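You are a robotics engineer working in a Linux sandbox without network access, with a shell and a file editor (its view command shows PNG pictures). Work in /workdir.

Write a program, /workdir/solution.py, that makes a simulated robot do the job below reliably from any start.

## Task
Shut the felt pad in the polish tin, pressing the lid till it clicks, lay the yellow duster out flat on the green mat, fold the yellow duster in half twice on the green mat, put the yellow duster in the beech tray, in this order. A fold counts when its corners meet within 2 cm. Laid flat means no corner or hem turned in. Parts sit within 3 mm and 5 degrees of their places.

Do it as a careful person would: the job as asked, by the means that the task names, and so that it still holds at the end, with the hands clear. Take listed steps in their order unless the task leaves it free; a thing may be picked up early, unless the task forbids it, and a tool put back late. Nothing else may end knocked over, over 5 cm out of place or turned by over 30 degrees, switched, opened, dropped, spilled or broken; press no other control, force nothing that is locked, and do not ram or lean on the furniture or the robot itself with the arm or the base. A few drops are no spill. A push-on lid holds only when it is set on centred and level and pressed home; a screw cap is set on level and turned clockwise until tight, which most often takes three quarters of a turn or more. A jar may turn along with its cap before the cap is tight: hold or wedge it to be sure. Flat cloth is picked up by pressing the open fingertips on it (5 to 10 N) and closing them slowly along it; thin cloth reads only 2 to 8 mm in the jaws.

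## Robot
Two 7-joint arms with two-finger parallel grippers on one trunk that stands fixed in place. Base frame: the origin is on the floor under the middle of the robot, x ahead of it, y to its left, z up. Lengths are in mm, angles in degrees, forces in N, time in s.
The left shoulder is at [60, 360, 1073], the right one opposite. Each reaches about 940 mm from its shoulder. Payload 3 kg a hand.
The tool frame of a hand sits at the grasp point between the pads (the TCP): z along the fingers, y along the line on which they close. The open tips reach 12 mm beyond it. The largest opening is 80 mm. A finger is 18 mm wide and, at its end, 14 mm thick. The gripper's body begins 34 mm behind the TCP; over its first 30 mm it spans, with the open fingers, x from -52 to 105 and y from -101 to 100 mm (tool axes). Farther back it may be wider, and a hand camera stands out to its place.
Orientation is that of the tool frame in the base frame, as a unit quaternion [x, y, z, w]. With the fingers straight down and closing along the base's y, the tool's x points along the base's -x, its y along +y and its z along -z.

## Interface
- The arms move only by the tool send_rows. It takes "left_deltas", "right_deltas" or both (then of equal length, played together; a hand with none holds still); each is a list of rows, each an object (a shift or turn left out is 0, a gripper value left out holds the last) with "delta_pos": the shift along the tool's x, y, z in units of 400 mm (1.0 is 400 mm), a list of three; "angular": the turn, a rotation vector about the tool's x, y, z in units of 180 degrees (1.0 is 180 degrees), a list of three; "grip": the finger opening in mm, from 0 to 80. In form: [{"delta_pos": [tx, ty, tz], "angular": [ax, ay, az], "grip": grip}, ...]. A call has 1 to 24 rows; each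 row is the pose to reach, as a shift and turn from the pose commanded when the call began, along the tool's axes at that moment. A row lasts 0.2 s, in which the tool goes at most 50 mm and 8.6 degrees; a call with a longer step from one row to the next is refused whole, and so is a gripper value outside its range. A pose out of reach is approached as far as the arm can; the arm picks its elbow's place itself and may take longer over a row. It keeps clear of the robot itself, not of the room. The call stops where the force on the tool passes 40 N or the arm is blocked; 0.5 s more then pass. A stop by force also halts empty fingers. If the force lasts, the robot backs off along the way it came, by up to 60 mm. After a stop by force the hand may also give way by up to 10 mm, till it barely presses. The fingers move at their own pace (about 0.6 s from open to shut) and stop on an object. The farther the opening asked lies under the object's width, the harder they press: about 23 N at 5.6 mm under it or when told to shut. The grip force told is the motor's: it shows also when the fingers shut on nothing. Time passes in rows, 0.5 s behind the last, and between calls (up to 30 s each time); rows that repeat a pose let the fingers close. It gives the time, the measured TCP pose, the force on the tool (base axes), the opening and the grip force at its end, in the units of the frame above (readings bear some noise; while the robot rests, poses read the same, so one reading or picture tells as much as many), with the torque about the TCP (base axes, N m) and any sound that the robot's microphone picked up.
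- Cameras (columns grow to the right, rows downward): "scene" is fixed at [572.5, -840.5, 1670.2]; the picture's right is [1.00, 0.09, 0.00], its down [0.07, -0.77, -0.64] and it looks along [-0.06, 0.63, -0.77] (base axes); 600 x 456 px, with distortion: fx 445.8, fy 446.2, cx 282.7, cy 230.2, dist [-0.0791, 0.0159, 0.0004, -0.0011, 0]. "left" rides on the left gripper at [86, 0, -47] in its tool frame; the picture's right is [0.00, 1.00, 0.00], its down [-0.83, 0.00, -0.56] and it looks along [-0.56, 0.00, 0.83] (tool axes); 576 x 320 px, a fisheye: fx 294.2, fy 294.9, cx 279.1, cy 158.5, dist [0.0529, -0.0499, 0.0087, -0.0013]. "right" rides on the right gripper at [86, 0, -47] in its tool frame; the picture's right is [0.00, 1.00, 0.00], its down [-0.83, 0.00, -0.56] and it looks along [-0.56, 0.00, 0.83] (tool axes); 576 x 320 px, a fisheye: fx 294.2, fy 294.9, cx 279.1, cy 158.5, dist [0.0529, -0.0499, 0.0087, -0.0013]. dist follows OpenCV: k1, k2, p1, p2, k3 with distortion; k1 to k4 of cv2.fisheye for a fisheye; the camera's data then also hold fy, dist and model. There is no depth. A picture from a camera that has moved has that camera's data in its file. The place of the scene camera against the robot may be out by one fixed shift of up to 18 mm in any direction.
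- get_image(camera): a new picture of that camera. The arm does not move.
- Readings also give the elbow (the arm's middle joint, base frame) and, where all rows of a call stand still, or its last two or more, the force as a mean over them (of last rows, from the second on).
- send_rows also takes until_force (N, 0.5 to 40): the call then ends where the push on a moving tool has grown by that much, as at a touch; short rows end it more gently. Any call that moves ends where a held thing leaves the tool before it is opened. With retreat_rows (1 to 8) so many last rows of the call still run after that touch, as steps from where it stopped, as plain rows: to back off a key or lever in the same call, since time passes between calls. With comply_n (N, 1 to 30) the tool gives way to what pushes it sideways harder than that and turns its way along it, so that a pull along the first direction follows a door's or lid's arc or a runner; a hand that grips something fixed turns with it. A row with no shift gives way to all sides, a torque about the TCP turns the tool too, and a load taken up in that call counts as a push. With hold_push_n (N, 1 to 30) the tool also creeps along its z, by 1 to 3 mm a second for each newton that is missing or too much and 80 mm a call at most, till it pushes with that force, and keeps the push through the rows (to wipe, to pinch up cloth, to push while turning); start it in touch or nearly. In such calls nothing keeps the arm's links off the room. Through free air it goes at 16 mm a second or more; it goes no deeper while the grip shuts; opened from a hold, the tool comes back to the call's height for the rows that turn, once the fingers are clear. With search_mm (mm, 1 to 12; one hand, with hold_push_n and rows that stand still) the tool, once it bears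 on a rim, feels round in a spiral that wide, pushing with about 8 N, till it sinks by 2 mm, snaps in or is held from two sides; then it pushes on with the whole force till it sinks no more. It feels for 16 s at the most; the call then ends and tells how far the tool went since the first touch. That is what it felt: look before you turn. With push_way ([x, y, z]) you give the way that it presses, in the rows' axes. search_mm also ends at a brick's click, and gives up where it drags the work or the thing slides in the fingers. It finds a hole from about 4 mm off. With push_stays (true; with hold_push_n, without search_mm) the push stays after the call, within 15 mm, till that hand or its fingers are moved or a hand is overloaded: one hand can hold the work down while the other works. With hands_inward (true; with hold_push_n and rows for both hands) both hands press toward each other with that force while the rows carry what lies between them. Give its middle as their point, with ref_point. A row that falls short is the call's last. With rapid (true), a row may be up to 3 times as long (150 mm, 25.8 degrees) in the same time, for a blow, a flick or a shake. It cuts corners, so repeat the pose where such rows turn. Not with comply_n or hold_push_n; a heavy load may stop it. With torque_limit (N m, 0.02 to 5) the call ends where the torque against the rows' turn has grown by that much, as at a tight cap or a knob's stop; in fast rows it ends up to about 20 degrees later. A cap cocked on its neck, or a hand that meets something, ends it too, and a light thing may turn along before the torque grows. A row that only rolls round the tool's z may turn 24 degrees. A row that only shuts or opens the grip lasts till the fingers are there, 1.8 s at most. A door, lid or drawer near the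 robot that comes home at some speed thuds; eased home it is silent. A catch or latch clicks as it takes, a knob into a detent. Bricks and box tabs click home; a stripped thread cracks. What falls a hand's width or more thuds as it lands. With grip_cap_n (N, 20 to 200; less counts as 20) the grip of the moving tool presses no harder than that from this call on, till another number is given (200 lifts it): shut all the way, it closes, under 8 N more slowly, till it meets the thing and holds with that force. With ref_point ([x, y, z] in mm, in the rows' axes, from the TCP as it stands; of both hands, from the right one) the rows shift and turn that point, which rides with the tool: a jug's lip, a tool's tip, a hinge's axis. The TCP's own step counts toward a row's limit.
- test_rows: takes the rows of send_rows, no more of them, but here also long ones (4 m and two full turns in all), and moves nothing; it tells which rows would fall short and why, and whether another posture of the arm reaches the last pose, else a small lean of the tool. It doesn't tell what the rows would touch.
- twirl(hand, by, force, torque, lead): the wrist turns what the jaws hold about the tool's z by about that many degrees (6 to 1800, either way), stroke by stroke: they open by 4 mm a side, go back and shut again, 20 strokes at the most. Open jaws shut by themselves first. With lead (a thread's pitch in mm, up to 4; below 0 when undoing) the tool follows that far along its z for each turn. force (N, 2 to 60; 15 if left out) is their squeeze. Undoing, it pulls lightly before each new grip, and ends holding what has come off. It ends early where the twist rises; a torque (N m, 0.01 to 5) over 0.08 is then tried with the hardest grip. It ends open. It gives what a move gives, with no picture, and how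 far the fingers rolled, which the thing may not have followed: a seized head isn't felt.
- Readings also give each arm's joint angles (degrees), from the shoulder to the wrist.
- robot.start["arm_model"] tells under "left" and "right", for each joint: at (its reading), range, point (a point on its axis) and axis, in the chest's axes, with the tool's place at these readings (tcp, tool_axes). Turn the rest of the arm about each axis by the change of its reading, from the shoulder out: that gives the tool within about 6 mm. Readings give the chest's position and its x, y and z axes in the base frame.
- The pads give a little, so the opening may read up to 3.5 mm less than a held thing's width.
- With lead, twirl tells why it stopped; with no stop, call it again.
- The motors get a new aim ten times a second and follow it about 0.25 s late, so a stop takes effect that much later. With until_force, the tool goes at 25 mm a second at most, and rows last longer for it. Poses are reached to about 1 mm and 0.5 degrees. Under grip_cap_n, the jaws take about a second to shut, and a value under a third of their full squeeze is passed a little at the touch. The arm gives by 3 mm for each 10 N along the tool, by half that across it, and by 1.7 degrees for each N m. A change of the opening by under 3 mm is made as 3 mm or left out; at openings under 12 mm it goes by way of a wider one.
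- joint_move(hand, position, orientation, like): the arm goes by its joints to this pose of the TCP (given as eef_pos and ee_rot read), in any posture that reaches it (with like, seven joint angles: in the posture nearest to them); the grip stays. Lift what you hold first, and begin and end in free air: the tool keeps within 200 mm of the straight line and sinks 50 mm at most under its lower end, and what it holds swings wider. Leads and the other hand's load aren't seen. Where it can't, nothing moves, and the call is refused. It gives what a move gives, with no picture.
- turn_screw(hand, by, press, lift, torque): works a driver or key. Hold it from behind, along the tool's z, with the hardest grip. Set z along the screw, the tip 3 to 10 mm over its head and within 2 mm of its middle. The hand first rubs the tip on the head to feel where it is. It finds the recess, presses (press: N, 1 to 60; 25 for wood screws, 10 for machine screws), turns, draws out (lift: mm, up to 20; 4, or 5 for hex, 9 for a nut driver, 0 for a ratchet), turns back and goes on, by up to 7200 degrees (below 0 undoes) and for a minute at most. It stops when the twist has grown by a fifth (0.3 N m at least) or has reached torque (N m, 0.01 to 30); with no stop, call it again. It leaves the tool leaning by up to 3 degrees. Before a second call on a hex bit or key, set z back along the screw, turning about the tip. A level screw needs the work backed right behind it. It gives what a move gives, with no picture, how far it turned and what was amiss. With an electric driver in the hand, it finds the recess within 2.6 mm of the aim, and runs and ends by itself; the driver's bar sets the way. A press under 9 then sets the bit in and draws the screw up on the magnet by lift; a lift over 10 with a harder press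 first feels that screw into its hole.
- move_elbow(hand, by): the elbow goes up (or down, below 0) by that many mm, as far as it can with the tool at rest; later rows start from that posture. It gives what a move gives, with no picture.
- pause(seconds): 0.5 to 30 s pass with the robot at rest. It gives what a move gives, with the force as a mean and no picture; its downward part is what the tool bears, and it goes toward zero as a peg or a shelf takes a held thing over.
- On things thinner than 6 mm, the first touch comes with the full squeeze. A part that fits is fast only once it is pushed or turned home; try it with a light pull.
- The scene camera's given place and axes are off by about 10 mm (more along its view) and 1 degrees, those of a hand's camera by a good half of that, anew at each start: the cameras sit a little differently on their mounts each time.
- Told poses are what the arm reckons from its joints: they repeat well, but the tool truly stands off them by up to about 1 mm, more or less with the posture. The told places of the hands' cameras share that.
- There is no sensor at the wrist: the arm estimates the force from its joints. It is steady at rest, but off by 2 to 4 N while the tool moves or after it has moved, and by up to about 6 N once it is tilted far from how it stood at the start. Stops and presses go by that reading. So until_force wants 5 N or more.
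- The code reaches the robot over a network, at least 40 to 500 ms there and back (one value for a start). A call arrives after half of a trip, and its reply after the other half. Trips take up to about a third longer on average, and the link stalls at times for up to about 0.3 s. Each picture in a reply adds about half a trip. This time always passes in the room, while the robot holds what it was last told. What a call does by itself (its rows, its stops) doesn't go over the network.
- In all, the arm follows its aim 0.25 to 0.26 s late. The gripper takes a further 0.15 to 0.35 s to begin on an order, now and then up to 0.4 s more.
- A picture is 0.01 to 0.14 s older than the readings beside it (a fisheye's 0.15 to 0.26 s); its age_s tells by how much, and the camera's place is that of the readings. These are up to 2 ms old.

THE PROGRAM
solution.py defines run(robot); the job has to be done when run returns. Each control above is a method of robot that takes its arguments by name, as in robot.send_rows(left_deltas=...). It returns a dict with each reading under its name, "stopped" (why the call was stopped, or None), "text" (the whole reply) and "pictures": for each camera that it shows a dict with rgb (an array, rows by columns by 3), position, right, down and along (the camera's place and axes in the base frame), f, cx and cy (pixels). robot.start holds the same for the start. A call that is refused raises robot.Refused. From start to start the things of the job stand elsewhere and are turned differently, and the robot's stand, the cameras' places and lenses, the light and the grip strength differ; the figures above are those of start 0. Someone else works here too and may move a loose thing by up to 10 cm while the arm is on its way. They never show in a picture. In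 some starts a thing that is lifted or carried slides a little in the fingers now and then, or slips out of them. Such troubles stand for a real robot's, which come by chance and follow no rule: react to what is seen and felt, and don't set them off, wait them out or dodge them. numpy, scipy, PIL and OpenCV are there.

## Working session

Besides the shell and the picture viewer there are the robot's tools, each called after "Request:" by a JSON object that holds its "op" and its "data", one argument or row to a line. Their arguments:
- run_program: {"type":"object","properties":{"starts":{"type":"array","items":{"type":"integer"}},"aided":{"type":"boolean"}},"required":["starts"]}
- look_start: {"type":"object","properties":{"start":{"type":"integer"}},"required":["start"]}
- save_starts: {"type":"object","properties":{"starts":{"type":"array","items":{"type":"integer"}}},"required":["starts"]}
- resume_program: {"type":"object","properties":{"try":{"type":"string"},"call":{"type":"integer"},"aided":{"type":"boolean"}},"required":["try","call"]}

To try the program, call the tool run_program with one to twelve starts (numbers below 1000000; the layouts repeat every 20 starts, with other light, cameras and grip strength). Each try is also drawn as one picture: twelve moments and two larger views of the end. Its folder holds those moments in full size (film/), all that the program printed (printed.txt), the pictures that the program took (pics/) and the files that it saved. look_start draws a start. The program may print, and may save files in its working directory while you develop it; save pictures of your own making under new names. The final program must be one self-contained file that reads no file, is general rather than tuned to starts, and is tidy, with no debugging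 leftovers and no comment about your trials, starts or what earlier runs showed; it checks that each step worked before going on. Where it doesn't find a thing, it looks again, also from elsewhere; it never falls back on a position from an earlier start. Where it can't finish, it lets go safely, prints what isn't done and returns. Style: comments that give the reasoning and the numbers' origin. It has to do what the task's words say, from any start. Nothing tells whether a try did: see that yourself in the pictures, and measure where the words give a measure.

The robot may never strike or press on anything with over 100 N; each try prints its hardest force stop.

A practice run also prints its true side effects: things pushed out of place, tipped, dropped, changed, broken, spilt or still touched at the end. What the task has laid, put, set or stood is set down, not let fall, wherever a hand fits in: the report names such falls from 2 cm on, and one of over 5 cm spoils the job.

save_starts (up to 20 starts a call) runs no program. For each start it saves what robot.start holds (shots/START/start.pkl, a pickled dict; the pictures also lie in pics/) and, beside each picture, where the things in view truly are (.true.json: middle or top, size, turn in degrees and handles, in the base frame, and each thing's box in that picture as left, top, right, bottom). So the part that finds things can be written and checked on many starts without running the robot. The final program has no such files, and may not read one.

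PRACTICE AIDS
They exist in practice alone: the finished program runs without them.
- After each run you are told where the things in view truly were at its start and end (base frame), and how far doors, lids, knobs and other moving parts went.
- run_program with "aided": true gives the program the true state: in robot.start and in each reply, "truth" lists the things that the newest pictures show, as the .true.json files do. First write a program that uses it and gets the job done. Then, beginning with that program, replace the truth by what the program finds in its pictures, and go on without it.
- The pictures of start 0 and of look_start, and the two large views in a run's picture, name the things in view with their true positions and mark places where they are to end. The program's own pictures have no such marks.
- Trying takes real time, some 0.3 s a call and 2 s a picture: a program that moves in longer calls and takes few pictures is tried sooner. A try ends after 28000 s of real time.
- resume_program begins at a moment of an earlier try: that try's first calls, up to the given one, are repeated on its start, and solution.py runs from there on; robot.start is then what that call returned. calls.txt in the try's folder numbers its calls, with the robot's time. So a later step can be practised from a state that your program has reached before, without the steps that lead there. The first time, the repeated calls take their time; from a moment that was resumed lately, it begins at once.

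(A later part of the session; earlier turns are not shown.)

Request:
{"op": "run_program", "data": {
  "starts": [0,20,40,60,11,31,51,71,7,27,10,30],
  "aided": true
}}

```text
start 0: the program ran to its end; ended at 264 s after 112 calls; force stops 0; side effects: none; picture: runs/011_start0/film.png
truly, at the start (base frame, mm): polish tin middle [829.0, -361.0, 760.0], turned -110.0 degrees; felt pad middle [713.0, -320.0, 749.0], turned -162.0 degrees; red tin lid middle [707.0, -504.0, 748.0], turned 170.0 degrees; yellow duster middle [519.0, 266.0, 761.0], its own corners [[399.0, 205.0, 761.0], [348.0, 266.0, 761.0], [641.0, 329.0, 749.0], [691.0, 262.0, 761.0]], 37% lying open; green mat top [538.0, -50.0, 740.0], turned -90.0 degrees; beech tray top [441.0, -396.0, 746.0], turned -89.0 degrees; polished walnut board middle [527.0, 191.0, 750.0], turned -87.0 degrees; raised ash panel middle [563.0, 435.0, 808.0], turned -90.0 degrees; raised ash panel middle [633.0, 435.0, 808.0], turned -90.0 degrees; beech tray middle [441.0, -396.0, 753.0], turned -89.0 degrees
truly, at the end (base frame, mm): polish tin middle [829.0, -361.0, 760.0], turned -110.0 degrees; felt pad middle [713.0, -320.0, 749.0], turned -162.0 degrees; red tin lid middle [707.0, -504.0, 748.0], turned 170.0 degrees; yellow duster middle [441.0, -411.0, 752.0], its own corners [[492.0, -313.0, 751.0], [518.0, -342.0, 747.0], [505.0, -333.0, 747.0], [501.0, -339.0, 749.0]], 28% lying open; green mat top [538.0, -50.0, 740.0], turned -90.0 degrees; beech tray top [441.0, -396.0, 746.0], turned -89.0 degrees; polished walnut board middle [527.0, 191.0, 750.0], turned -87.0 degrees; beech tray middle [441.0, -396.0, 753.0], turned -89.0 degrees; raised ash panel middle [563.0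, 435.0, 808.0], turned -90.0 degrees; raised ash panel middle [633.0, 435.0, 808.0], turned -90.0 degrees; oak end rail middle [418.0, 410.0, 750.0], turned -91.0 degrees; oak double grooved rail middle [418.0, 480.0, 750.0], turned -88.0 degrees
variant {} 60 6 50 None
  tt [[-33, 65], [265, 57], [302, 0]] [(3.0, 7.4), (2.5, 4.1)]
  > flat0 84.5 [[410, 78, 741], [679, 67, 741], [676, -239, 741], [395, -224, 741]] 0.92 760.0 d01,32,03,12 269 281 302 306
  > flat 121.8 [[390, 73, 741], [691, 74, 741], [690, -237, 741], [386, -232, 741]] 1.0 748.0 d01,32,03,12 301 304 305 311
   fold1 c1-c0 (-3, 4) c2-c3 (4, -3)
   f2 [(4.6, 22.5), (3.9, 23.0)]
   fold2 max 42 c1,c0,c3,c2 [(1, 8), (22, -13), (-8, -1), (-15, 7)] 0.29 766.0
   turned max 43 c1,c0,c3,c2 [(0, 8), (23, -13), (-7, -1), (-16, 6)] 0.29 766.0
   carry 3.0 22.9
   final max 39 c1,c0,c3,c2 [(-10, 14), (19, -12), (-7, -3), (-1, 1)] 0.28 777.0

start 20: the program ran to its end; ended at 224 s after 112 calls; force stops 0; side effects: none; picture: runs/011_start20/film.png
truly, at the start (base frame, mm): polish tin middle [829.0, -361.0, 760.0], turned -110.0 degrees; felt pad middle [713.0, -320.0, 749.0], turned -162.0 degrees; red tin lid middle [707.0, -504.0, 748.0], turned 170.0 degrees; yellow duster middle [519.0, 266.0, 761.0], its own corners [[399.0, 205.0, 761.0], [348.0, 266.0, 761.0], [641.0, 329.0, 749.0], [691.0, 262.0, 761.0]], 37% lying open; green mat top [538.0, -50.0, 740.0], turned -90.0 degrees; beech tray top [441.0, -396.0, 746.0], turned -89.0 degrees; beech tray middle [441.0, -396.0, 753.0], turned -89.0 degrees; polished walnut board middle [527.0, 191.0, 750.0], turned -87.0 degrees; raised ash panel middle [563.0, 435.0, 808.0], turned -90.0 degrees; oak end rail middle [418.0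, 410.0, 750.0], turned -91.0 degrees
truly, at the end (base frame, mm): polish tin middle [829.0, -361.0, 760.0], turned -110.0 degrees; felt pad middle [713.0, -320.0, 749.0], turned -162.0 degrees; red tin lid middle [707.0, -504.0, 748.0], turned 170.0 degrees; yellow duster middle [428.0, -401.0, 753.0], its own corners [[448.0, -285.0, 755.0], [459.0, -327.0, 752.0], [491.0, -319.0, 747.0], [473.0, -313.0, 748.0]], 29% lying open; green mat top [538.0, -50.0, 740.0], turned -90.0 degrees; beech tray top [441.0, -396.0, 746.0], turned -89.0 degrees; polished walnut board middle [527.0, 191.0, 750.0], turned -87.0 degrees; beech tray middle [441.0, -396.0, 753.0], turned -89.0 degrees; raised ash panel middle [563.0, 435.0, 808.0], turned -90.0 degrees; raised ash panel middle [633.0, 435.0, 808.0], turned -90.0 degrees; oak end rail middle [418.0, 410.0, 750.0], turned -91.0 degrees; oak double grooved rail middle [418.0, 480.0, 750.0], turned -88.0 degrees
variant {'drag': 0} 90 6 50 40
  tt [[-35, 66], [264, 59], [301, 0]] [(2.6, 12.3), (2.6, 17.7)]
  > flat0 70.8 [[400, 58, 741], [683, 64, 741], [679, -243, 741], [398, -243, 741]] 0.94 760.0 d01,32,03,12 283 281 301 307
  > flat 103.8 [[390, 60, 741], [692, 65, 741], [696, -245, 741], [393, -246, 741]] 1.0 746.0 d01,32,03,12 302 303 306 310
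   fold1 c1-c0 (-1, 5) c2-c3 (3, 3)
   f2 [(6.3, 11.7), (4.3, 6.1)]
   fold2 max 56 c1,c0,c3,c2 [(3, 5), (26, -18), (-9, -2), (-20, 14)] 0.29 769.0
   turned max 54 c1,c0,c3,c2 [(3, 6), (26, -17), (-9, -2), (-19, 13)] 0.29 768.0
   carry 2.3 37.6
   final max 55 c1,c0,c3,c2 [(-16, -9), (26, -19), (-2, 5), (-8, 23)] 0.29 785.0

start 40: the program ran to its end; ended at 249 s after 119 calls; force stops 0; side effects: none; picture: runs/011_start40/film.png
truly, at the start (base frame, mm): polish tin middle [829.0, -361.0, 760.0], turned -110.0 degrees; felt pad middle [713.0, -320.0, 749.0], turned -162.0 degrees; red tin lid middle [707.0, -504.0, 748.0], turned 170.0 degrees; yellow duster middle [519.0, 266.0, 761.0], its own corners [[399.0, 205.0, 761.0], [348.0, 266.0, 761.0], [641.0, 329.0, 749.0], [691.0, 262.0, 761.0]], 37% lying open; green mat top [538.0, -50.0, 740.0], turned -90.0 degrees; beech tray top [441.0, -396.0, 746.0], turned -89.0 degrees; polished walnut board middle [527.0, 191.0, 750.0], turned -87.0 degrees; beech tray middle [441.0, -396.0, 753.0], turned -89.0 degrees; raised ash panel middle [563.0, 435.0, 808.0], turned -90.0 degrees; oak end rail middle [418.0, 410.0, 750.0], turned -91.0 degrees
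truly, at the end (base frame, mm): polish tin middle [829.0, -361.0, 760.0], turned -110.0 degrees; felt pad middle [713.0, -320.0, 749.0], turned -162.0 degrees; red tin lid middle [707.0, -504.0, 748.0], turned 170.0 degrees; yellow duster middle [443.0, -414.0, 753.0], its own corners [[533.0, -367.0, 750.0], [543.0, -388.0, 747.0], [531.0, -346.0, 747.0], [505.0, -342.0, 749.0]], 28% lying open; green mat top [538.0, -50.0, 740.0], turned -90.0 degrees; beech tray top [441.0, -396.0, 746.0], turned -89.0 degrees; polished walnut board middle [527.0, 191.0, 750.0], turned -87.0 degrees; beech tray middle [441.0, -396.0, 753.0], turned -89.0 degrees; raised ash panel middle [563.0, 435.0, 808.0], turned -90.0 degrees; raised ash panel middle [633.0, 435.0, 808.0], turned -90.0 degrees; oak end rail middle [418.0, 410.0, 750.0], turned -91.0 degrees; oak double grooved rail middle [418.0, 480.0, 750.0], turned -88.0 degrees
variant {'WL': 60, 'WR': 60} 60 -10 50 None
  tt [[-35, 65], [265, 59], [301, 0]] [(2.4, 25.1), (2.2, 24.2)]
  > flat0 78.7 [[402, 49, 741], [688, 62, 741], [659, -244, 741], [411, -250, 741]] 0.9 766.0 d01,32,03,12 286 248 299 307
  > flat 119.9 [[390, 53, 741], [694, 64, 741], [703, -246, 741], [401, -253, 741]] 1.0 747.0 d01,32,03,12 304 302 306 310
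   fold1 c1-c0 (-1, 4) c2-c3 (4, 4)
   f2 [(10.1, 22.4), (3.4, 25.1)]
   fold2 max 58 c1,c0,c3,c2 [(7, 8), (21, 0), (9, -20), (-36, 11)] 0.27 768.0
   turned max 58 c1,c0,c3,c2 [(7, 8), (19, 2), (11, -22), (-37, 11)] 0.27 767.0
   carry 3.6 24.3
   final max 59 c1,c0,c3,c2 [(-28, 15), (-6, 5), (19, -23), (15, 3)] 0.28 792.0

start 60: the program ran to its end; ended at 223 s after 116 calls; force stops 0; side effects: none; picture: runs/011_start60/film.png
truly, at the start (base frame, mm): polish tin middle [829.0, -361.0, 760.0], turned -110.0 degrees; felt pad middle [713.0, -320.0, 749.0], turned -162.0 degrees; red tin lid middle [707.0, -504.0, 748.0], turned 170.0 degrees; yellow duster middle [519.0, 266.0, 761.0], its own corners [[399.0, 205.0, 761.0], [348.0, 266.0, 761.0], [641.0, 329.0, 749.0], [691.0, 262.0, 761.0]], 37% lying open; green mat top [538.0, -50.0, 740.0], turned -90.0 degrees; beech tray top [441.0, -396.0, 746.0], turned -89.0 degrees; polished walnut board middle [527.0, 191.0, 750.0], turned -87.0 degrees; beech tray middle [441.0, -396.0, 753.0], turned -89.0 degrees; raised ash panel middle [563.0, 435.0, 808.0], turned -90.0 degrees; raised ash panel middle [633.0, 435.0, 808.0], turned -90.0 degrees; oak end rail middle [418.0, 410.0, 750.0], turned -91.0 degrees; oak double grooved rail middle [418.0, 480.0, 750.0], turned -88.0 degrees
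truly, at the end (base frame, mm): polish tin middle [829.0, -361.0, 760.0], turned -110.0 degrees; felt pad middle [713.0, -320.0, 749.0], turned -162.0 degrees; red tin lid middle [707.0, -504.0, 748.0], turned 170.0 degrees; yellow duster middle [440.0, -439.0, 754.0], its own corners [[497.0, -345.0, 747.0], [518.0, -364.0, 747.0], [499.0, -361.0, 748.0], [468.0, -378.0, 748.0]], 28% lying open; green mat top [538.0, -50.0, 740.0], turned -90.0 degrees; beech tray top [441.0, -396.0, 746.0], turned -89.0 degrees; polished walnut board middle [527.0, 191.0, 750.0], turned -87.0 degrees; beech tray middle [441.0, -396.0, 753.0], turned -89.0 degrees; raised ash panel middle [563.0, 435.0, 808.0], turned -90.0 degrees; raised ash panel middle [633.0, 435.0, 808.0], turned -90.0 degrees; oak end rail middle [418.0, 410.0, 750.0], turned -91.0 degrees; oak double grooved rail middle [418.0, 480.0, 750.0], turned -88.0 degrees
variant {'WL': 50, 'WR': 50, 'push': 10} 90 6 70 40
  tt [[-34, 65], [266, 58], [301, 0]] [(2.7, 11.9), (2.7, 9.1)]
  > flat0 67.2 [[411, 75, 741], [681, 66, 741], [675, -238, 741], [394, -225, 741]] 0.91 765.0 d01,32,03,12 270 281 300 304
  > flat 99.8 [[392, 70, 741], [694, 71, 741], [692, -237, 741], [387, -234, 741]] 1.0 748.0 d01,32,03,12 302 305 304 308
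   fold1 c1-c0 (-1, 8) c2-c3 (3, 1)
   f2 [(3.2, 29.3), (2.4, 30.6)]
   fold2 max 62 c1,c0,c3,c2 [(6, 25), (22, -1), (-12, -35), (-16, 12)] 0.29 771.0
   turned max 62 c1,c0,c3,c2 [(6, 25), (22, -1), (-12, -35), (-16, 11)] 0.29 770.0
   carry 6.2 3.2
   final max 51 c1,c0,c3,c2 [(-2, 22), (17, 2), (-16, -28), (1, 4)] 0.28 787.0

start 11: the program ran to its end; ended at 256 s after 109 calls; force stops 0; side effects: none; picture: runs/011_start11/film.png
truly, at the start (base frame, mm): polish tin middle [725.0, -276.0, 760.0], turned 112.0 degrees; felt pad middle [642.0, -276.0, 749.0], turned 106.0 degrees; red tin lid middle [712.0, -372.0, 748.0], turned -146.0 degrees; yellow duster middle [521.0, 235.0, 763.0], its own corners [[398.0, 184.0, 753.0], [355.0, 250.0, 741.0], [648.0, 290.0, 773.0], [692.0, 215.0, 761.0]], 37% lying open; green mat top [538.0, -50.0, 740.0], turned -90.0 degrees; beech tray top [448.0, -391.0, 746.0], turned -90.0 degrees; polished walnut board middle [597.0, 223.0, 750.0], turned -93.0 degrees; raised ash panel middle [563.0, 435.0, 808.0], turned -90.0 degrees; raised ash panel middle [633.0, 435.0, 808.0], turned -90.0 degrees; beech tray middle [448.0, -391.0, 753.0], turned -90.0 degrees; oak end rail middle [418.0, 410.0, 750.0], turned -91.0 degrees; oak double grooved rail middle [418.0, 480.0, 750.0], turned -88.0 degrees
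truly, at the end (base frame, mm): polish tin middle [725.0, -276.0, 760.0], turned 112.0 degrees; felt pad middle [642.0, -276.0, 749.0], turned 106.0 degrees; red tin lid middle [712.0, -372.0, 748.0], turned -146.0 degrees; yellow duster middle [451.0, -413.0, 752.0], its own corners [[506.0, -320.0, 748.0], [514.0, -336.0, 759.0], [497.0, -324.0, 747.0], [497.0, -330.0, 748.0]], 26% lying open; green mat top [538.0, -50.0, 740.0], turned -90.0 degrees; beech tray top [448.0, -391.0, 746.0], turned -90.0 degrees; raised ash panel middle [563.0, 435.0, 808.0], turned -90.0 degrees; polished walnut board middle [597.0, 223.0, 750.0], turned -93.0 degrees; beech tray middle [448.0, -391.0, 753.0], turned -90.0 degrees; raised ash panel middle [633.0, 435.0, 808.0], turned -90.0 degrees; oak end rail middle [418.0, 410.0, 750.0], turned -91.0 degrees; oak double grooved rail middle [418.0, 480.0, 750.0], turned -88.0 degrees; oak end rail middle [418.0, 550.0, 750.0], turned -85.0 degrees
variant {'loose': 13} 60 6 50 None
  tt [[-32, 68], [266, 63], [303, 0]] [(2.7, 15.5), (2.3, 14.4)]
  > flat0 80.8 [[385, 71, 741], [678, 91, 741], [652, -215, 741], [406, -226, 741]] 0.9 762.0 d01,32,03,12 293 246 297 307
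  > flat 117.9 [[376, 77, 741], [681, 95, 741], [695, -215, 741], [394, -228, 741]] 0.99 746.0 d01,32,03,12 305 301 305 310
   fold1 c1-c0 (-2, 3) c2-c3 (4, 2)
   f2 [(4.2, 14.1), (13.3, 0.2)]
   fold2 max 55 c1,c0,c3,c2 [(14, 12), (28, 0), (-14, -15), (-28, 4)] 0.25 780.0
   turned max 27 c1,c0,c3,c2 [(1, 10), (16, 0), (-5, -8), (-11, -2)] 0.27 774.0
   carry 4.2 36.1
   final max 24 c1,c0,c3,c2 [(-8, 10), (8, 3), (-2, -6), (4, -6)] 0.26 777.0

start 31: the program ran to its end; ended at 212 s after 109 calls; force stops 0; side effects: none; picture: runs/011_start31/film.png
truly, at the start (base frame, mm): polish tin middle [725.0, -276.0, 760.0], turned 112.0 degrees; felt pad middle [642.0, -276.0, 749.0], turned 106.0 degrees; red tin lid middle [712.0, -372.0, 748.0], turned -146.0 degrees; yellow duster middle [521.0, 235.0, 763.0], its own corners [[398.0, 184.0, 753.0], [355.0, 250.0, 741.0], [648.0, 290.0, 773.0], [692.0, 215.0, 761.0]], 37% lying open; green mat top [538.0, -50.0, 740.0], turned -90.0 degrees; beech tray top [448.0, -391.0, 746.0], turned -90.0 degrees; beech tray middle [448.0, -391.0, 753.0], turned -90.0 degrees; polished walnut board middle [597.0, 223.0, 750.0], turned -93.0 degrees; raised ash panel middle [563.0, 435.0, 808.0], turned -90.0 degrees; raised ash panel middle [633.0, 435.0, 808.0], turned -90.0 degrees; oak end rail middle [418.0, 410.0, 750.0], turned -91.0 degrees
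truly, at the end (base frame, mm): polish tin middle [725.0, -276.0, 760.0], turned 112.0 degrees; felt pad middle [642.0, -276.0, 749.0], turned 106.0 degrees; red tin lid middle [712.0, -372.0, 748.0], turned -146.0 degrees; yellow duster middle [455.0, -419.0, 753.0], its own corners [[537.0, -361.0, 750.0], [532.0, -358.0, 752.0], [534.0, -344.0, 747.0], [529.0, -357.0, 749.0]], 26% lying open; green mat top [538.0, -50.0, 740.0], turned -90.0 degrees; beech tray top [448.0, -391.0, 746.0], turned -90.0 degrees; raised ash panel middle [563.0, 435.0, 808.0], turned -90.0 degrees; polished walnut board middle [597.0, 223.0, 750.0], turned -93.0 degrees; beech tray middle [448.0, -391.0, 753.0], turned -90.0 degrees; raised ash panel middle [633.0, 435.0, 808.0], turned -90.0 degrees; oak end rail middle [418.0, 410.0, 750.0], turned -91.0 degrees; oak double grooved rail middle [418.0, 480.0, 750.0], turned -88.0 degrees; oak end rail middle [418.0, 550.0, 750.0], turned -85.0 degrees
variant {'iL': 42} 90 6 50 40
  tt [[-32, 68], [267, 60], [303, 0]] [(2.5, 16.0), (2.1, 6.8)]
  > flat0 65.0 [[402, 89, 741], [674, 86, 741], [688, -216, 743], [392, -211, 741]] 0.93 765.0 d01,32,03,12 272 296 300 302
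  > flat 94.6 [[386, 84, 741], [685, 91, 741], [693, -217, 742], [386, -218, 741]] 0.99 746.0 d01,32,03,12 299 307 302 308
   fold1 c1-c0 (-2, 3) c2-c3 (2, 2)
   f2 [(4.5, 12.3), (6.6, 24.2)]
   fold2 max 13 c1,c0,c3,c2 [(3, -4), (4, 2), (0, -4), (-6, 6)] 0.25 778.0
   turned max 14 c1,c0,c3,c2 [(4, -4), (4, 2), (0, -4), (-6, 5)] 0.26 770.0
   carry 3.6 38.8
   final max 17 c1,c0,c3,c2 [(-3, -1), (-6, 4), (-2, -4), (11, 1)] 0.26 778.0

start 51: the program ran to its end; ended at 247 s after 113 calls; force stops 0; side effects: none; picture: runs/011_start51/film.png
truly, at the start (base frame, mm): polish tin middle [725.0, -277.0, 760.0], turned 112.0 degrees; felt pad middle [642.0, -276.0, 749.0], turned 106.0 degrees; red tin lid middle [711.0, -372.0, 748.0], turned -146.0 degrees; yellow duster middle [521.0, 235.0, 763.0], its own corners [[398.0, 184.0, 753.0], [355.0, 249.0, 741.0], [648.0, 290.0, 773.0], [692.0, 214.0, 761.0]], 37% lying open; green mat top [538.0, -50.0, 740.0], turned -90.0 degrees; beech tray top [448.0, -391.0, 746.0], turned -90.0 degrees; beech tray middle [448.0, -391.0, 753.0], turned -90.0 degrees; polished walnut board middle [598.0, 223.0, 750.0], turned -93.0 degrees; raised ash panel middle [633.0, 435.0, 808.0], turned -90.0 degrees; raised ash panel middle [563.0, 435.0, 808.0], turned -90.0 degrees; oak end rail middle [418.0, 410.0, 750.0], turned -91.0 degrees
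truly, at the end (base frame, mm): polish tin middle [725.0, -277.0, 760.0], turned 112.0 degrees; felt pad middle [642.0, -276.0, 749.0], turned 106.0 degrees; red tin lid middle [711.0, -372.0, 748.0], turned -146.0 degrees; yellow duster middle [447.0, -401.0, 752.0], its own corners [[489.0, -319.0, 751.0], [503.0, -351.0, 753.0], [518.0, -303.0, 747.0], [514.0, -310.0, 749.0]], 29% lying open; green mat top [538.0, -50.0, 740.0], turned -90.0 degrees; beech tray top [448.0, -391.0, 746.0], turned -90.0 degrees; raised ash panel middle [563.0, 435.0, 808.0], turned -90.0 degrees; polished walnut board middle [598.0, 223.0, 750.0], turned -93.0 degrees; beech tray middle [448.0, -391.0, 753.0], turned -90.0 degrees; raised ash panel middle [633.0, 435.0, 808.0], turned -90.0 degrees; oak end rail middle [418.0, 410.0, 750.0], turned -91.0 degrees; oak double grooved rail middle [418.0, 480.0, 750.0], turned -88.0 degrees; oak end rail middle [418.0, 550.0, 750.0], turned -85.0 degrees
variant {'push': 11} 60 -10 50 None
  tt [[-32, 68], [266, 62], [303, 0]] [(2.7, 13.2), (2.3, 17.0)]
  > flat0 79.4 [[427, 106, 741], [686, 91, 741], [677, -212, 743], [404, -196, 741]] 0.88 764.0 d01,32,03,12 259 273 302 303
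  > flat 116.6 [[401, 100, 741], [706, 97, 741], [703, -210, 741], [397, -206, 741]] 1.0 746.0 d01,32,03,12 305 306 306 307
   fold1 c1-c0 (-2, 4) c2-c3 (3, 3)
   f2 [(5.0, 6.2), (4.8, 4.6)]
   fold2 max 42 c1,c0,c3,c2 [(-1, 9), (21, -16), (-6, 1), (-15, 6)] 0.29 765.0
   turned max 42 c1,c0,c3,c2 [(-1, 10), (22, -15), (-6, 0), (-15, 5)] 0.29 765.0
   carry 8.2 31.3
   final max 50 c1,c0,c3,c2 [(-30, -3), (2, -17), (11, 8), (18, 12)] 0.29 785.0

start 71: the program ran to its end; ended at 221 s after 109 calls; force stops 0; side effects: none; picture: runs/011_start71/film.png
truly, at the start (base frame, mm): polish tin middle [725.0, -276.0, 760.0], turned 112.0 degrees; felt pad middle [642.0, -276.0, 749.0], turned 106.0 degrees; red tin lid middle [712.0, -372.0, 748.0], turned -146.0 degrees; yellow duster middle [521.0, 235.0, 763.0], its own corners [[398.0, 184.0, 753.0], [355.0, 250.0, 741.0], [648.0, 290.0, 773.0], [692.0, 215.0, 761.0]], 37% lying open; green mat top [538.0, -50.0, 740.0], turned -90.0 degrees; beech tray top [448.0, -391.0, 746.0], turned -90.0 degrees; polished walnut board middle [597.0, 223.0, 750.0], turned -93.0 degrees; beech tray middle [448.0, -391.0, 753.0], turned -90.0 degrees; raised ash panel middle [633.0, 435.0, 808.0], turned -90.0 degrees; raised ash panel middle [563.0, 435.0, 808.0], turned -90.0 degrees
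truly, at the end (base frame, mm): polish tin middle [725.0, -276.0, 760.0], turned 112.0 degrees; felt pad middle [642.0, -276.0, 749.0], turned 106.0 degrees; red tin lid middle [712.0, -372.0, 748.0], turned -146.0 degrees; yellow duster middle [448.0, -437.0, 755.0], its own corners [[490.0, -342.0, 747.0], [490.0, -356.0, 753.0], [521.0, -362.0, 747.0], [518.0, -374.0, 749.0]], 25% lying open; green mat top [538.0, -50.0, 740.0], turned -90.0 degrees; beech tray top [448.0, -391.0, 746.0], turned -90.0 degrees; raised ash panel middle [563.0, 435.0, 808.0], turned -90.0 degrees; polished walnut board middle [597.0, 223.0, 750.0], turned -93.0 degrees; beech tray middle [448.0, -391.0, 753.0], turned -90.0 degrees; raised ash panel middle [633.0, 435.0, 808.0], turned -90.0 degrees; oak end rail middle [418.0, 410.0, 750.0], turned -91.0 degrees; oak double grooved rail middle [418.0, 480.0, 750.0], turned -88.0 degrees; oak end rail middle [418.0, 550.0, 750.0], turned -85.0 degrees
variant {'push': 4} 90 6 70 40
  tt [[-33, 68], [265, 61], [302, 0]] [(2.5, 11.9), (2.2, 41.3)]
  > flat0 68.3 [[393, 72, 741], [685, 88, 741], [652, -219, 741], [408, -225, 741]] 0.9 768.0 d01,32,03,12 292 244 297 308
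  > flat 100.1 [[384, 79, 741], [688, 89, 741], [694, -221, 741], [395, -226, 741]] 1.0 749.0 d01,32,03,12 304 299 305 310
   fold1 c1-c0 (-3, 6) c2-c3 (4, 5)
   f2 [(4.2, 11.8), (7.3, 34.4)]
   fold2 max 53 c1,c0,c3,c2 [(11, -7), (21, -20), (-16, 9), (-17, 18)] 0.28 767.0
   turned max 53 c1,c0,c3,c2 [(12, -6), (22, -20), (-16, 8), (-18, 18)] 0.28 768.0
   carry 6.7 10.2
   final max 42 c1,c0,c3,c2 [(3, -15), (16, -15), (-16, 13), (-4, 16)] 0.25 789.0

start 7: the program ran to its end; ended at 249 s after 126 calls; force stops 0; side effects: none; picture: runs/011_start7/film.png
truly, at the start (base frame, mm): polish tin middle [642.0, -272.0, 760.0], turned -67.0 degrees; felt pad middle [783.0, -170.0, 749.0], turned 77.0 degrees; red tin lid middle [829.0, -428.0, 748.0], turned -153.0 degrees; yellow duster middle [524.0, 241.0, 765.0], its own corners [[401.0, 184.0, 761.0], [354.0, 247.0, 759.0], [649.0, 301.0, 774.0], [696.0, 228.0, 761.0]], 37% lying open; green mat top [538.0, -50.0, 740.0], turned -90.0 degrees; beech tray top [449.0, -333.0, 746.0], turned -82.0 degrees; polished walnut board middle [555.0, 231.0, 750.0], turned -93.0 degrees; raised ash panel middle [563.0, 435.0, 808.0], turned -90.0 degrees; raised ash panel middle [633.0, 435.0, 808.0], turned -90.0 degrees; oak end rail middle [418.0, 410.0, 750.0], turned -91.0 degrees
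truly, at the end (base frame, mm): polish tin middle [642.0, -272.0, 760.0], turned -67.0 degrees; felt pad middle [783.0, -170.0, 749.0], turned 77.0 degrees; red tin lid middle [829.0, -428.0, 748.0], turned -153.0 degrees; yellow duster middle [448.0, -368.0, 753.0], its own corners [[498.0, -272.0, 747.0], [500.0, -286.0, 753.0], [524.0, -295.0, 747.0], [518.0, -303.0, 749.0]], 28% lying open; green mat top [538.0, -50.0, 740.0], turned -90.0 degrees; beech tray top [450.0, -337.0, 746.0], turned -90.0 degrees; raised ash panel middle [563.0, 435.0, 808.0], turned -90.0 degrees; polished walnut board middle [555.0, 231.0, 750.0], turned -93.0 degrees; raised ash panel middle [633.0, 435.0, 808.0], turned -90.0 degrees; beech tray middle [450.0, -337.0, 753.0], turned -90.0 degrees; oak end rail middle [418.0, 410.0, 750.0], turned -91.0 degrees; oak double grooved rail middle [418.0, 480.0, 750.0], turned -88.0 degrees; oak end rail middle [418.0, 550.0, 750.0], turned -85.0 degrees
variant {'first': 'right'} 60 6 50 None
  tt [[-33, 65], [266, 63], [302, 0]] [(2.9, 12.4), (2.1, 19.2)]
  > flat0 84.5 [[420, 102, 741], [681, 95, 741], [648, -211, 741], [403, -196, 741]] 0.86 768.0 d01,32,03,12 261 245 298 307
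  > flat 120.1 [[390, 98, 741], [694, 103, 741], [698, -207, 741], [393, -207, 741]] 1.0 749.0 d01,32,03,12 304 305 305 310
   fold1 c1-c0 (-3, 5) c2-c3 (5, 2)
   f2 [(4.2, 11.4), (7.0, 27.7)]
   fold2 max 51 c1,c0,c3,c2 [(12, -12), (21, -14), (-15, 9), (-19, 18)] 0.29 765.0
   turned max 50 c1,c0,c3,c2 [(13, -12), (21, -13), (-15, 8), (-19, 18)] 0.29 765.0
   carry 7.3 18.2
   final max 36 c1,c0,c3,c2 [(3, -10), (17, -12), (-14, 8), (-6, 14)] 0.28 781.0

start 27: the program ran to its end; ended at 237 s after 126 calls; force stops 0; side effects: none; picture: runs/011_start27/film.png
truly, at the start (base frame, mm): polish tin middle [642.0, -272.0, 760.0], turned -67.0 degrees; felt pad middle [783.0, -171.0, 749.0], turned 77.0 degrees; red tin lid middle [829.0, -429.0, 748.0], turned -153.0 degrees; yellow duster middle [524.0, 240.0, 765.0], its own corners [[401.0, 184.0, 761.0], [354.0, 247.0, 759.0], [649.0, 301.0, 774.0], [696.0, 228.0, 761.0]], 37% lying open; green mat top [538.0, -50.0, 740.0], turned -90.0 degrees; beech tray top [449.0, -334.0, 746.0], turned -82.0 degrees; polished walnut board middle [555.0, 231.0, 750.0], turned -93.0 degrees; beech tray middle [449.0, -334.0, 753.0], turned -82.0 degrees; raised ash panel middle [563.0, 435.0, 808.0], turned -90.0 degrees; raised ash panel middle [633.0, 435.0, 808.0], turned -90.0 degrees; oak end rail middle [418.0, 410.0, 750.0], turned -91.0 degrees
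truly, at the end (base frame, mm): polish tin middle [642.0, -272.0, 760.0], turned -67.0 degrees; felt pad middle [783.0, -171.0, 749.0], turned 77.0 degrees; red tin lid middle [829.0, -429.0, 748.0], turned -153.0 degrees; yellow duster middle [447.0, -359.0, 753.0], its own corners [[506.0, -273.0, 749.0], [532.0, -314.0, 747.0], [514.0, -264.0, 747.0], [507.0, -288.0, 749.0]], 28% lying open; green mat top [538.0, -50.0, 740.0], turned -90.0 degrees; beech tray top [450.0, -336.0, 746.0], turned -90.0 degrees; raised ash panel middle [563.0, 435.0, 808.0], turned -90.0 degrees; polished walnut board middle [555.0, 231.0, 750.0], turned -93.0 degrees; raised ash panel middle [633.0, 435.0, 808.0], turned -90.0 degrees; beech tray middle [450.0, -336.0, 753.0], turned -90.0 degrees; oak end rail middle [418.0, 410.0, 750.0], turned -91.0 degrees; oak double grooved rail middle [418.0, 480.0, 750.0], turned -88.0 degrees; oak end rail middle [418.0, 550.0, 750.0], turned -85.0 degrees
variant {'wide': 8} 90 6 50 40
  tt [[-35, 64], [264, 62], [302, 0]] [(2.8, 12.2), (2.4, 11.0)]
  > flat0 80.5 [[413, 93, 741], [686, 95, 741], [684, -206, 742], [426, -211, 741]] 0.88 760.0 d01,32,03,12 273 258 304 301
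  > flat 115.7 [[391, 84, 741], [696, 106, 741], [721, -200, 741], [420, -218, 741]] 0.99 749.0 d01,32,03,12 305 301 303 307
   fold1 c1-c0 (-5, 5) c2-c3 (6, 5)
   f2 [(3.6, 41.0), (3.8, 13.1)]
   fold2 max 54 c1,c0,c3,c2 [(0, 10), (27, -18), (-10, -6), (-18, 12)] 0.29 776.0
   turned max 54 c1,c0,c3,c2 [(0, 10), (28, -15), (-9, -6), (-19, 11)] 0.29 786.0
   carry 3.6 40.9
   final max 53 c1,c0,c3,c2 [(-29, 17), (12, -9), (-3, -8), (21, -1)] 0.28 782.0

start 10: the program ran to its end; ended at 250 s after 119 calls; force stops 0; side effects: none; picture: runs/011_start10/film.png
truly, at the start (base frame, mm): polish tin middle [582.0, -373.0, 760.0], turned -51.0 degrees; felt pad middle [704.0, -296.0, 749.0], turned -123.0 degrees; red tin lid middle [755.0, -384.0, 748.0], turned 90.0 degrees; yellow duster middle [467.0, 292.0, 764.0], its own corners [[344.0, 233.0, 761.0], [297.0, 298.0, 759.0], [591.0, 354.0, 770.0], [639.0, 281.0, 761.0]], 37% lying open; green mat top [488.0, 0.0, 740.0], turned -90.0 degrees; beech tray top [407.0, -306.0, 746.0], turned -89.0 degrees; beech tray middle [407.0, -306.0, 753.0], turned -89.0 degrees; polished walnut board middle [490.0, 244.0, 750.0], turned -93.0 degrees; raised ash panel middle [583.0, 485.0, 808.0], turned -90.0 degrees; raised ash panel middle [513.0, 485.0, 808.0], turned -90.0 degrees
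truly, at the end (base frame, mm): polish tin middle [582.0, -373.0, 760.0], turned -51.0 degrees; felt pad middle [704.0, -296.0, 749.0], turned -123.0 degrees; red tin lid middle [755.0, -384.0, 748.0], turned 90.0 degrees; yellow duster middle [394.0, -306.0, 753.0], its own corners [[435.0, -213.0, 764.0], [451.0, -301.0, 772.0], [458.0, -212.0, 763.0], [426.0, -212.0, 775.0]], 33% lying open; green mat top [488.0, 0.0, 740.0], turned -90.0 degrees; beech tray top [407.0, -324.0, 746.0], turned -90.0 degrees; polished walnut board middle [490.0, 244.0, 750.0], turned -93.0 degrees; beech tray middle [407.0, -324.0, 753.0], turned -90.0 degrees; raised ash panel middle [513.0, 485.0, 808.0], turned -90.0 degrees; raised ash panel middle [583.0, 485.0, 808.0], turned -90.0 degrees; oak end rail middle [368.0, 460.0, 750.0], turned -91.0 degrees; oak double grooved rail middle [368.0, 530.0, 750.0], turned -88.0 degrees
variant {'WL': 60, 'WR': 80} 60 -10 50 None
  tt [[-35, 65], [265, 62], [302, 0]] [(2.7, 10.4), (2.4, 6.8)]
  > flat0 87.4 [[358, 101, 741], [637, 100, 741], [637, -191, 749], [374, -202, 741]] 0.88 765.0 d01,32,03,12 279 263 303 291
  > flat 122.0 [[339, 93, 741], [644, 116, 743], [672, -185, 741], [374, -205, 741]] 0.99 751.0 d01,32,03,12 305 298 300 302
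   fold1 c1-c0 (-6, 7) c2-c3 (7, 6)
   f2 [(9.9, 25.3), (4.2, 7.4)]
   fold2 max 30 c1,c0,c3,c2 [(1, 0), (9, -3), (5, -11), (-14, 13)] 0.27 766.0
   turned max 30 c1,c0,c3,c2 [(1, 0), (9, -3), (5, -10), (-15, 13)] 0.27 770.0
   carry 11.7 24.0
   final max 92 c1,c0,c3,c2 [(-66, 8), (22, -7), (22, -16), (22, 16)] 0.33 787.0

start 30: the program ran to its end; ended at 233 s after 119 calls; force stops 0; side effects: none; picture: runs/011_start30/film.png
truly, at the start (base frame, mm): polish tin middle [582.0, -373.0, 760.0], turned -51.0 degrees; felt pad middle [704.0, -296.0, 749.0], turned -123.0 degrees; red tin lid middle [756.0, -383.0, 748.0], turned 90.0 degrees; yellow duster middle [467.0, 292.0, 764.0], its own corners [[344.0, 233.0, 761.0], [296.0, 299.0, 759.0], [591.0, 354.0, 770.0], [639.0, 282.0, 761.0]], 37% lying open; green mat top [488.0, 0.0, 740.0], turned -90.0 degrees; beech tray top [407.0, -306.0, 746.0], turned -89.0 degrees; beech tray middle [407.0, -306.0, 753.0], turned -89.0 degrees; polished walnut board middle [490.0, 244.0, 750.0], turned -93.0 degrees
truly, at the end (base frame, mm): polish tin middle [582.0, -373.0, 760.0], turned -51.0 degrees; felt pad middle [704.0, -296.0, 749.0], turned -123.0 degrees; red tin lid middle [756.0, -383.0, 748.0], turned 90.0 degrees; yellow duster middle [411.0, -361.0, 756.0], its own corners [[478.0, -297.0, 749.0], [482.0, -319.0, 753.0], [463.0, -247.0, 747.0], [481.0, -312.0, 748.0]], 27% lying open; green mat top [488.0, 0.0, 740.0], turned -90.0 degrees; beech tray top [407.0, -323.0, 746.0], turned -90.0 degrees; polished walnut board middle [490.0, 244.0, 750.0], turned -93.0 degrees; beech tray middle [407.0, -323.0, 753.0], turned -90.0 degrees; raised ash panel middle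 [513.0, 485.0, 808.0], turned -90.0 degrees; raised ash panel middle [583.0, 485.0, 808.0], turned -90.0 degrees; oak end rail middle [368.0, 460.0, 750.0], turned -91.0 degrees; oak double grooved rail middle [368.0, 530.0, 750.0], turned -88.0 degrees
variant {'tilt': 12} 90 6 70 40
  tt [[-34, 66], [266, 60], [302, 0]] [(2.8, 10.5), (2.3, 8.0)]
  > flat0 81.3 [[363, 107, 741], [641, 114, 741], [642, -188, 748], [378, -194, 741]] 0.9 766.0 d01,32,03,12 278 264 301 302
  > flat 114.0 [[348, 102, 741], [651, 124, 743], [677, -181, 741], [371, -203, 741]] 1.0 747.0 d01,32,03,12 303 306 305 306
   fold1 c1-c0 (-3, 5) c2-c3 (5, 4)
   f2 [(6.2, 10.3), (4.4, 6.1)]
   fold2 max 50 c1,c0,c3,c2 [(0, 2), (24, -16), (-6, 2), (-17, 12)] 0.28 769.0
   turned max 51 c1,c0,c3,c2 [(0, 2), (24, -16), (-7, 1), (-18, 12)] 0.28 768.0
   carry 5.1 31.3
   final max 74 c1,c0,c3,c2 [(-25, 6), (-3, 2), (-18, 5), (47, -13)] 0.27 790.0
```

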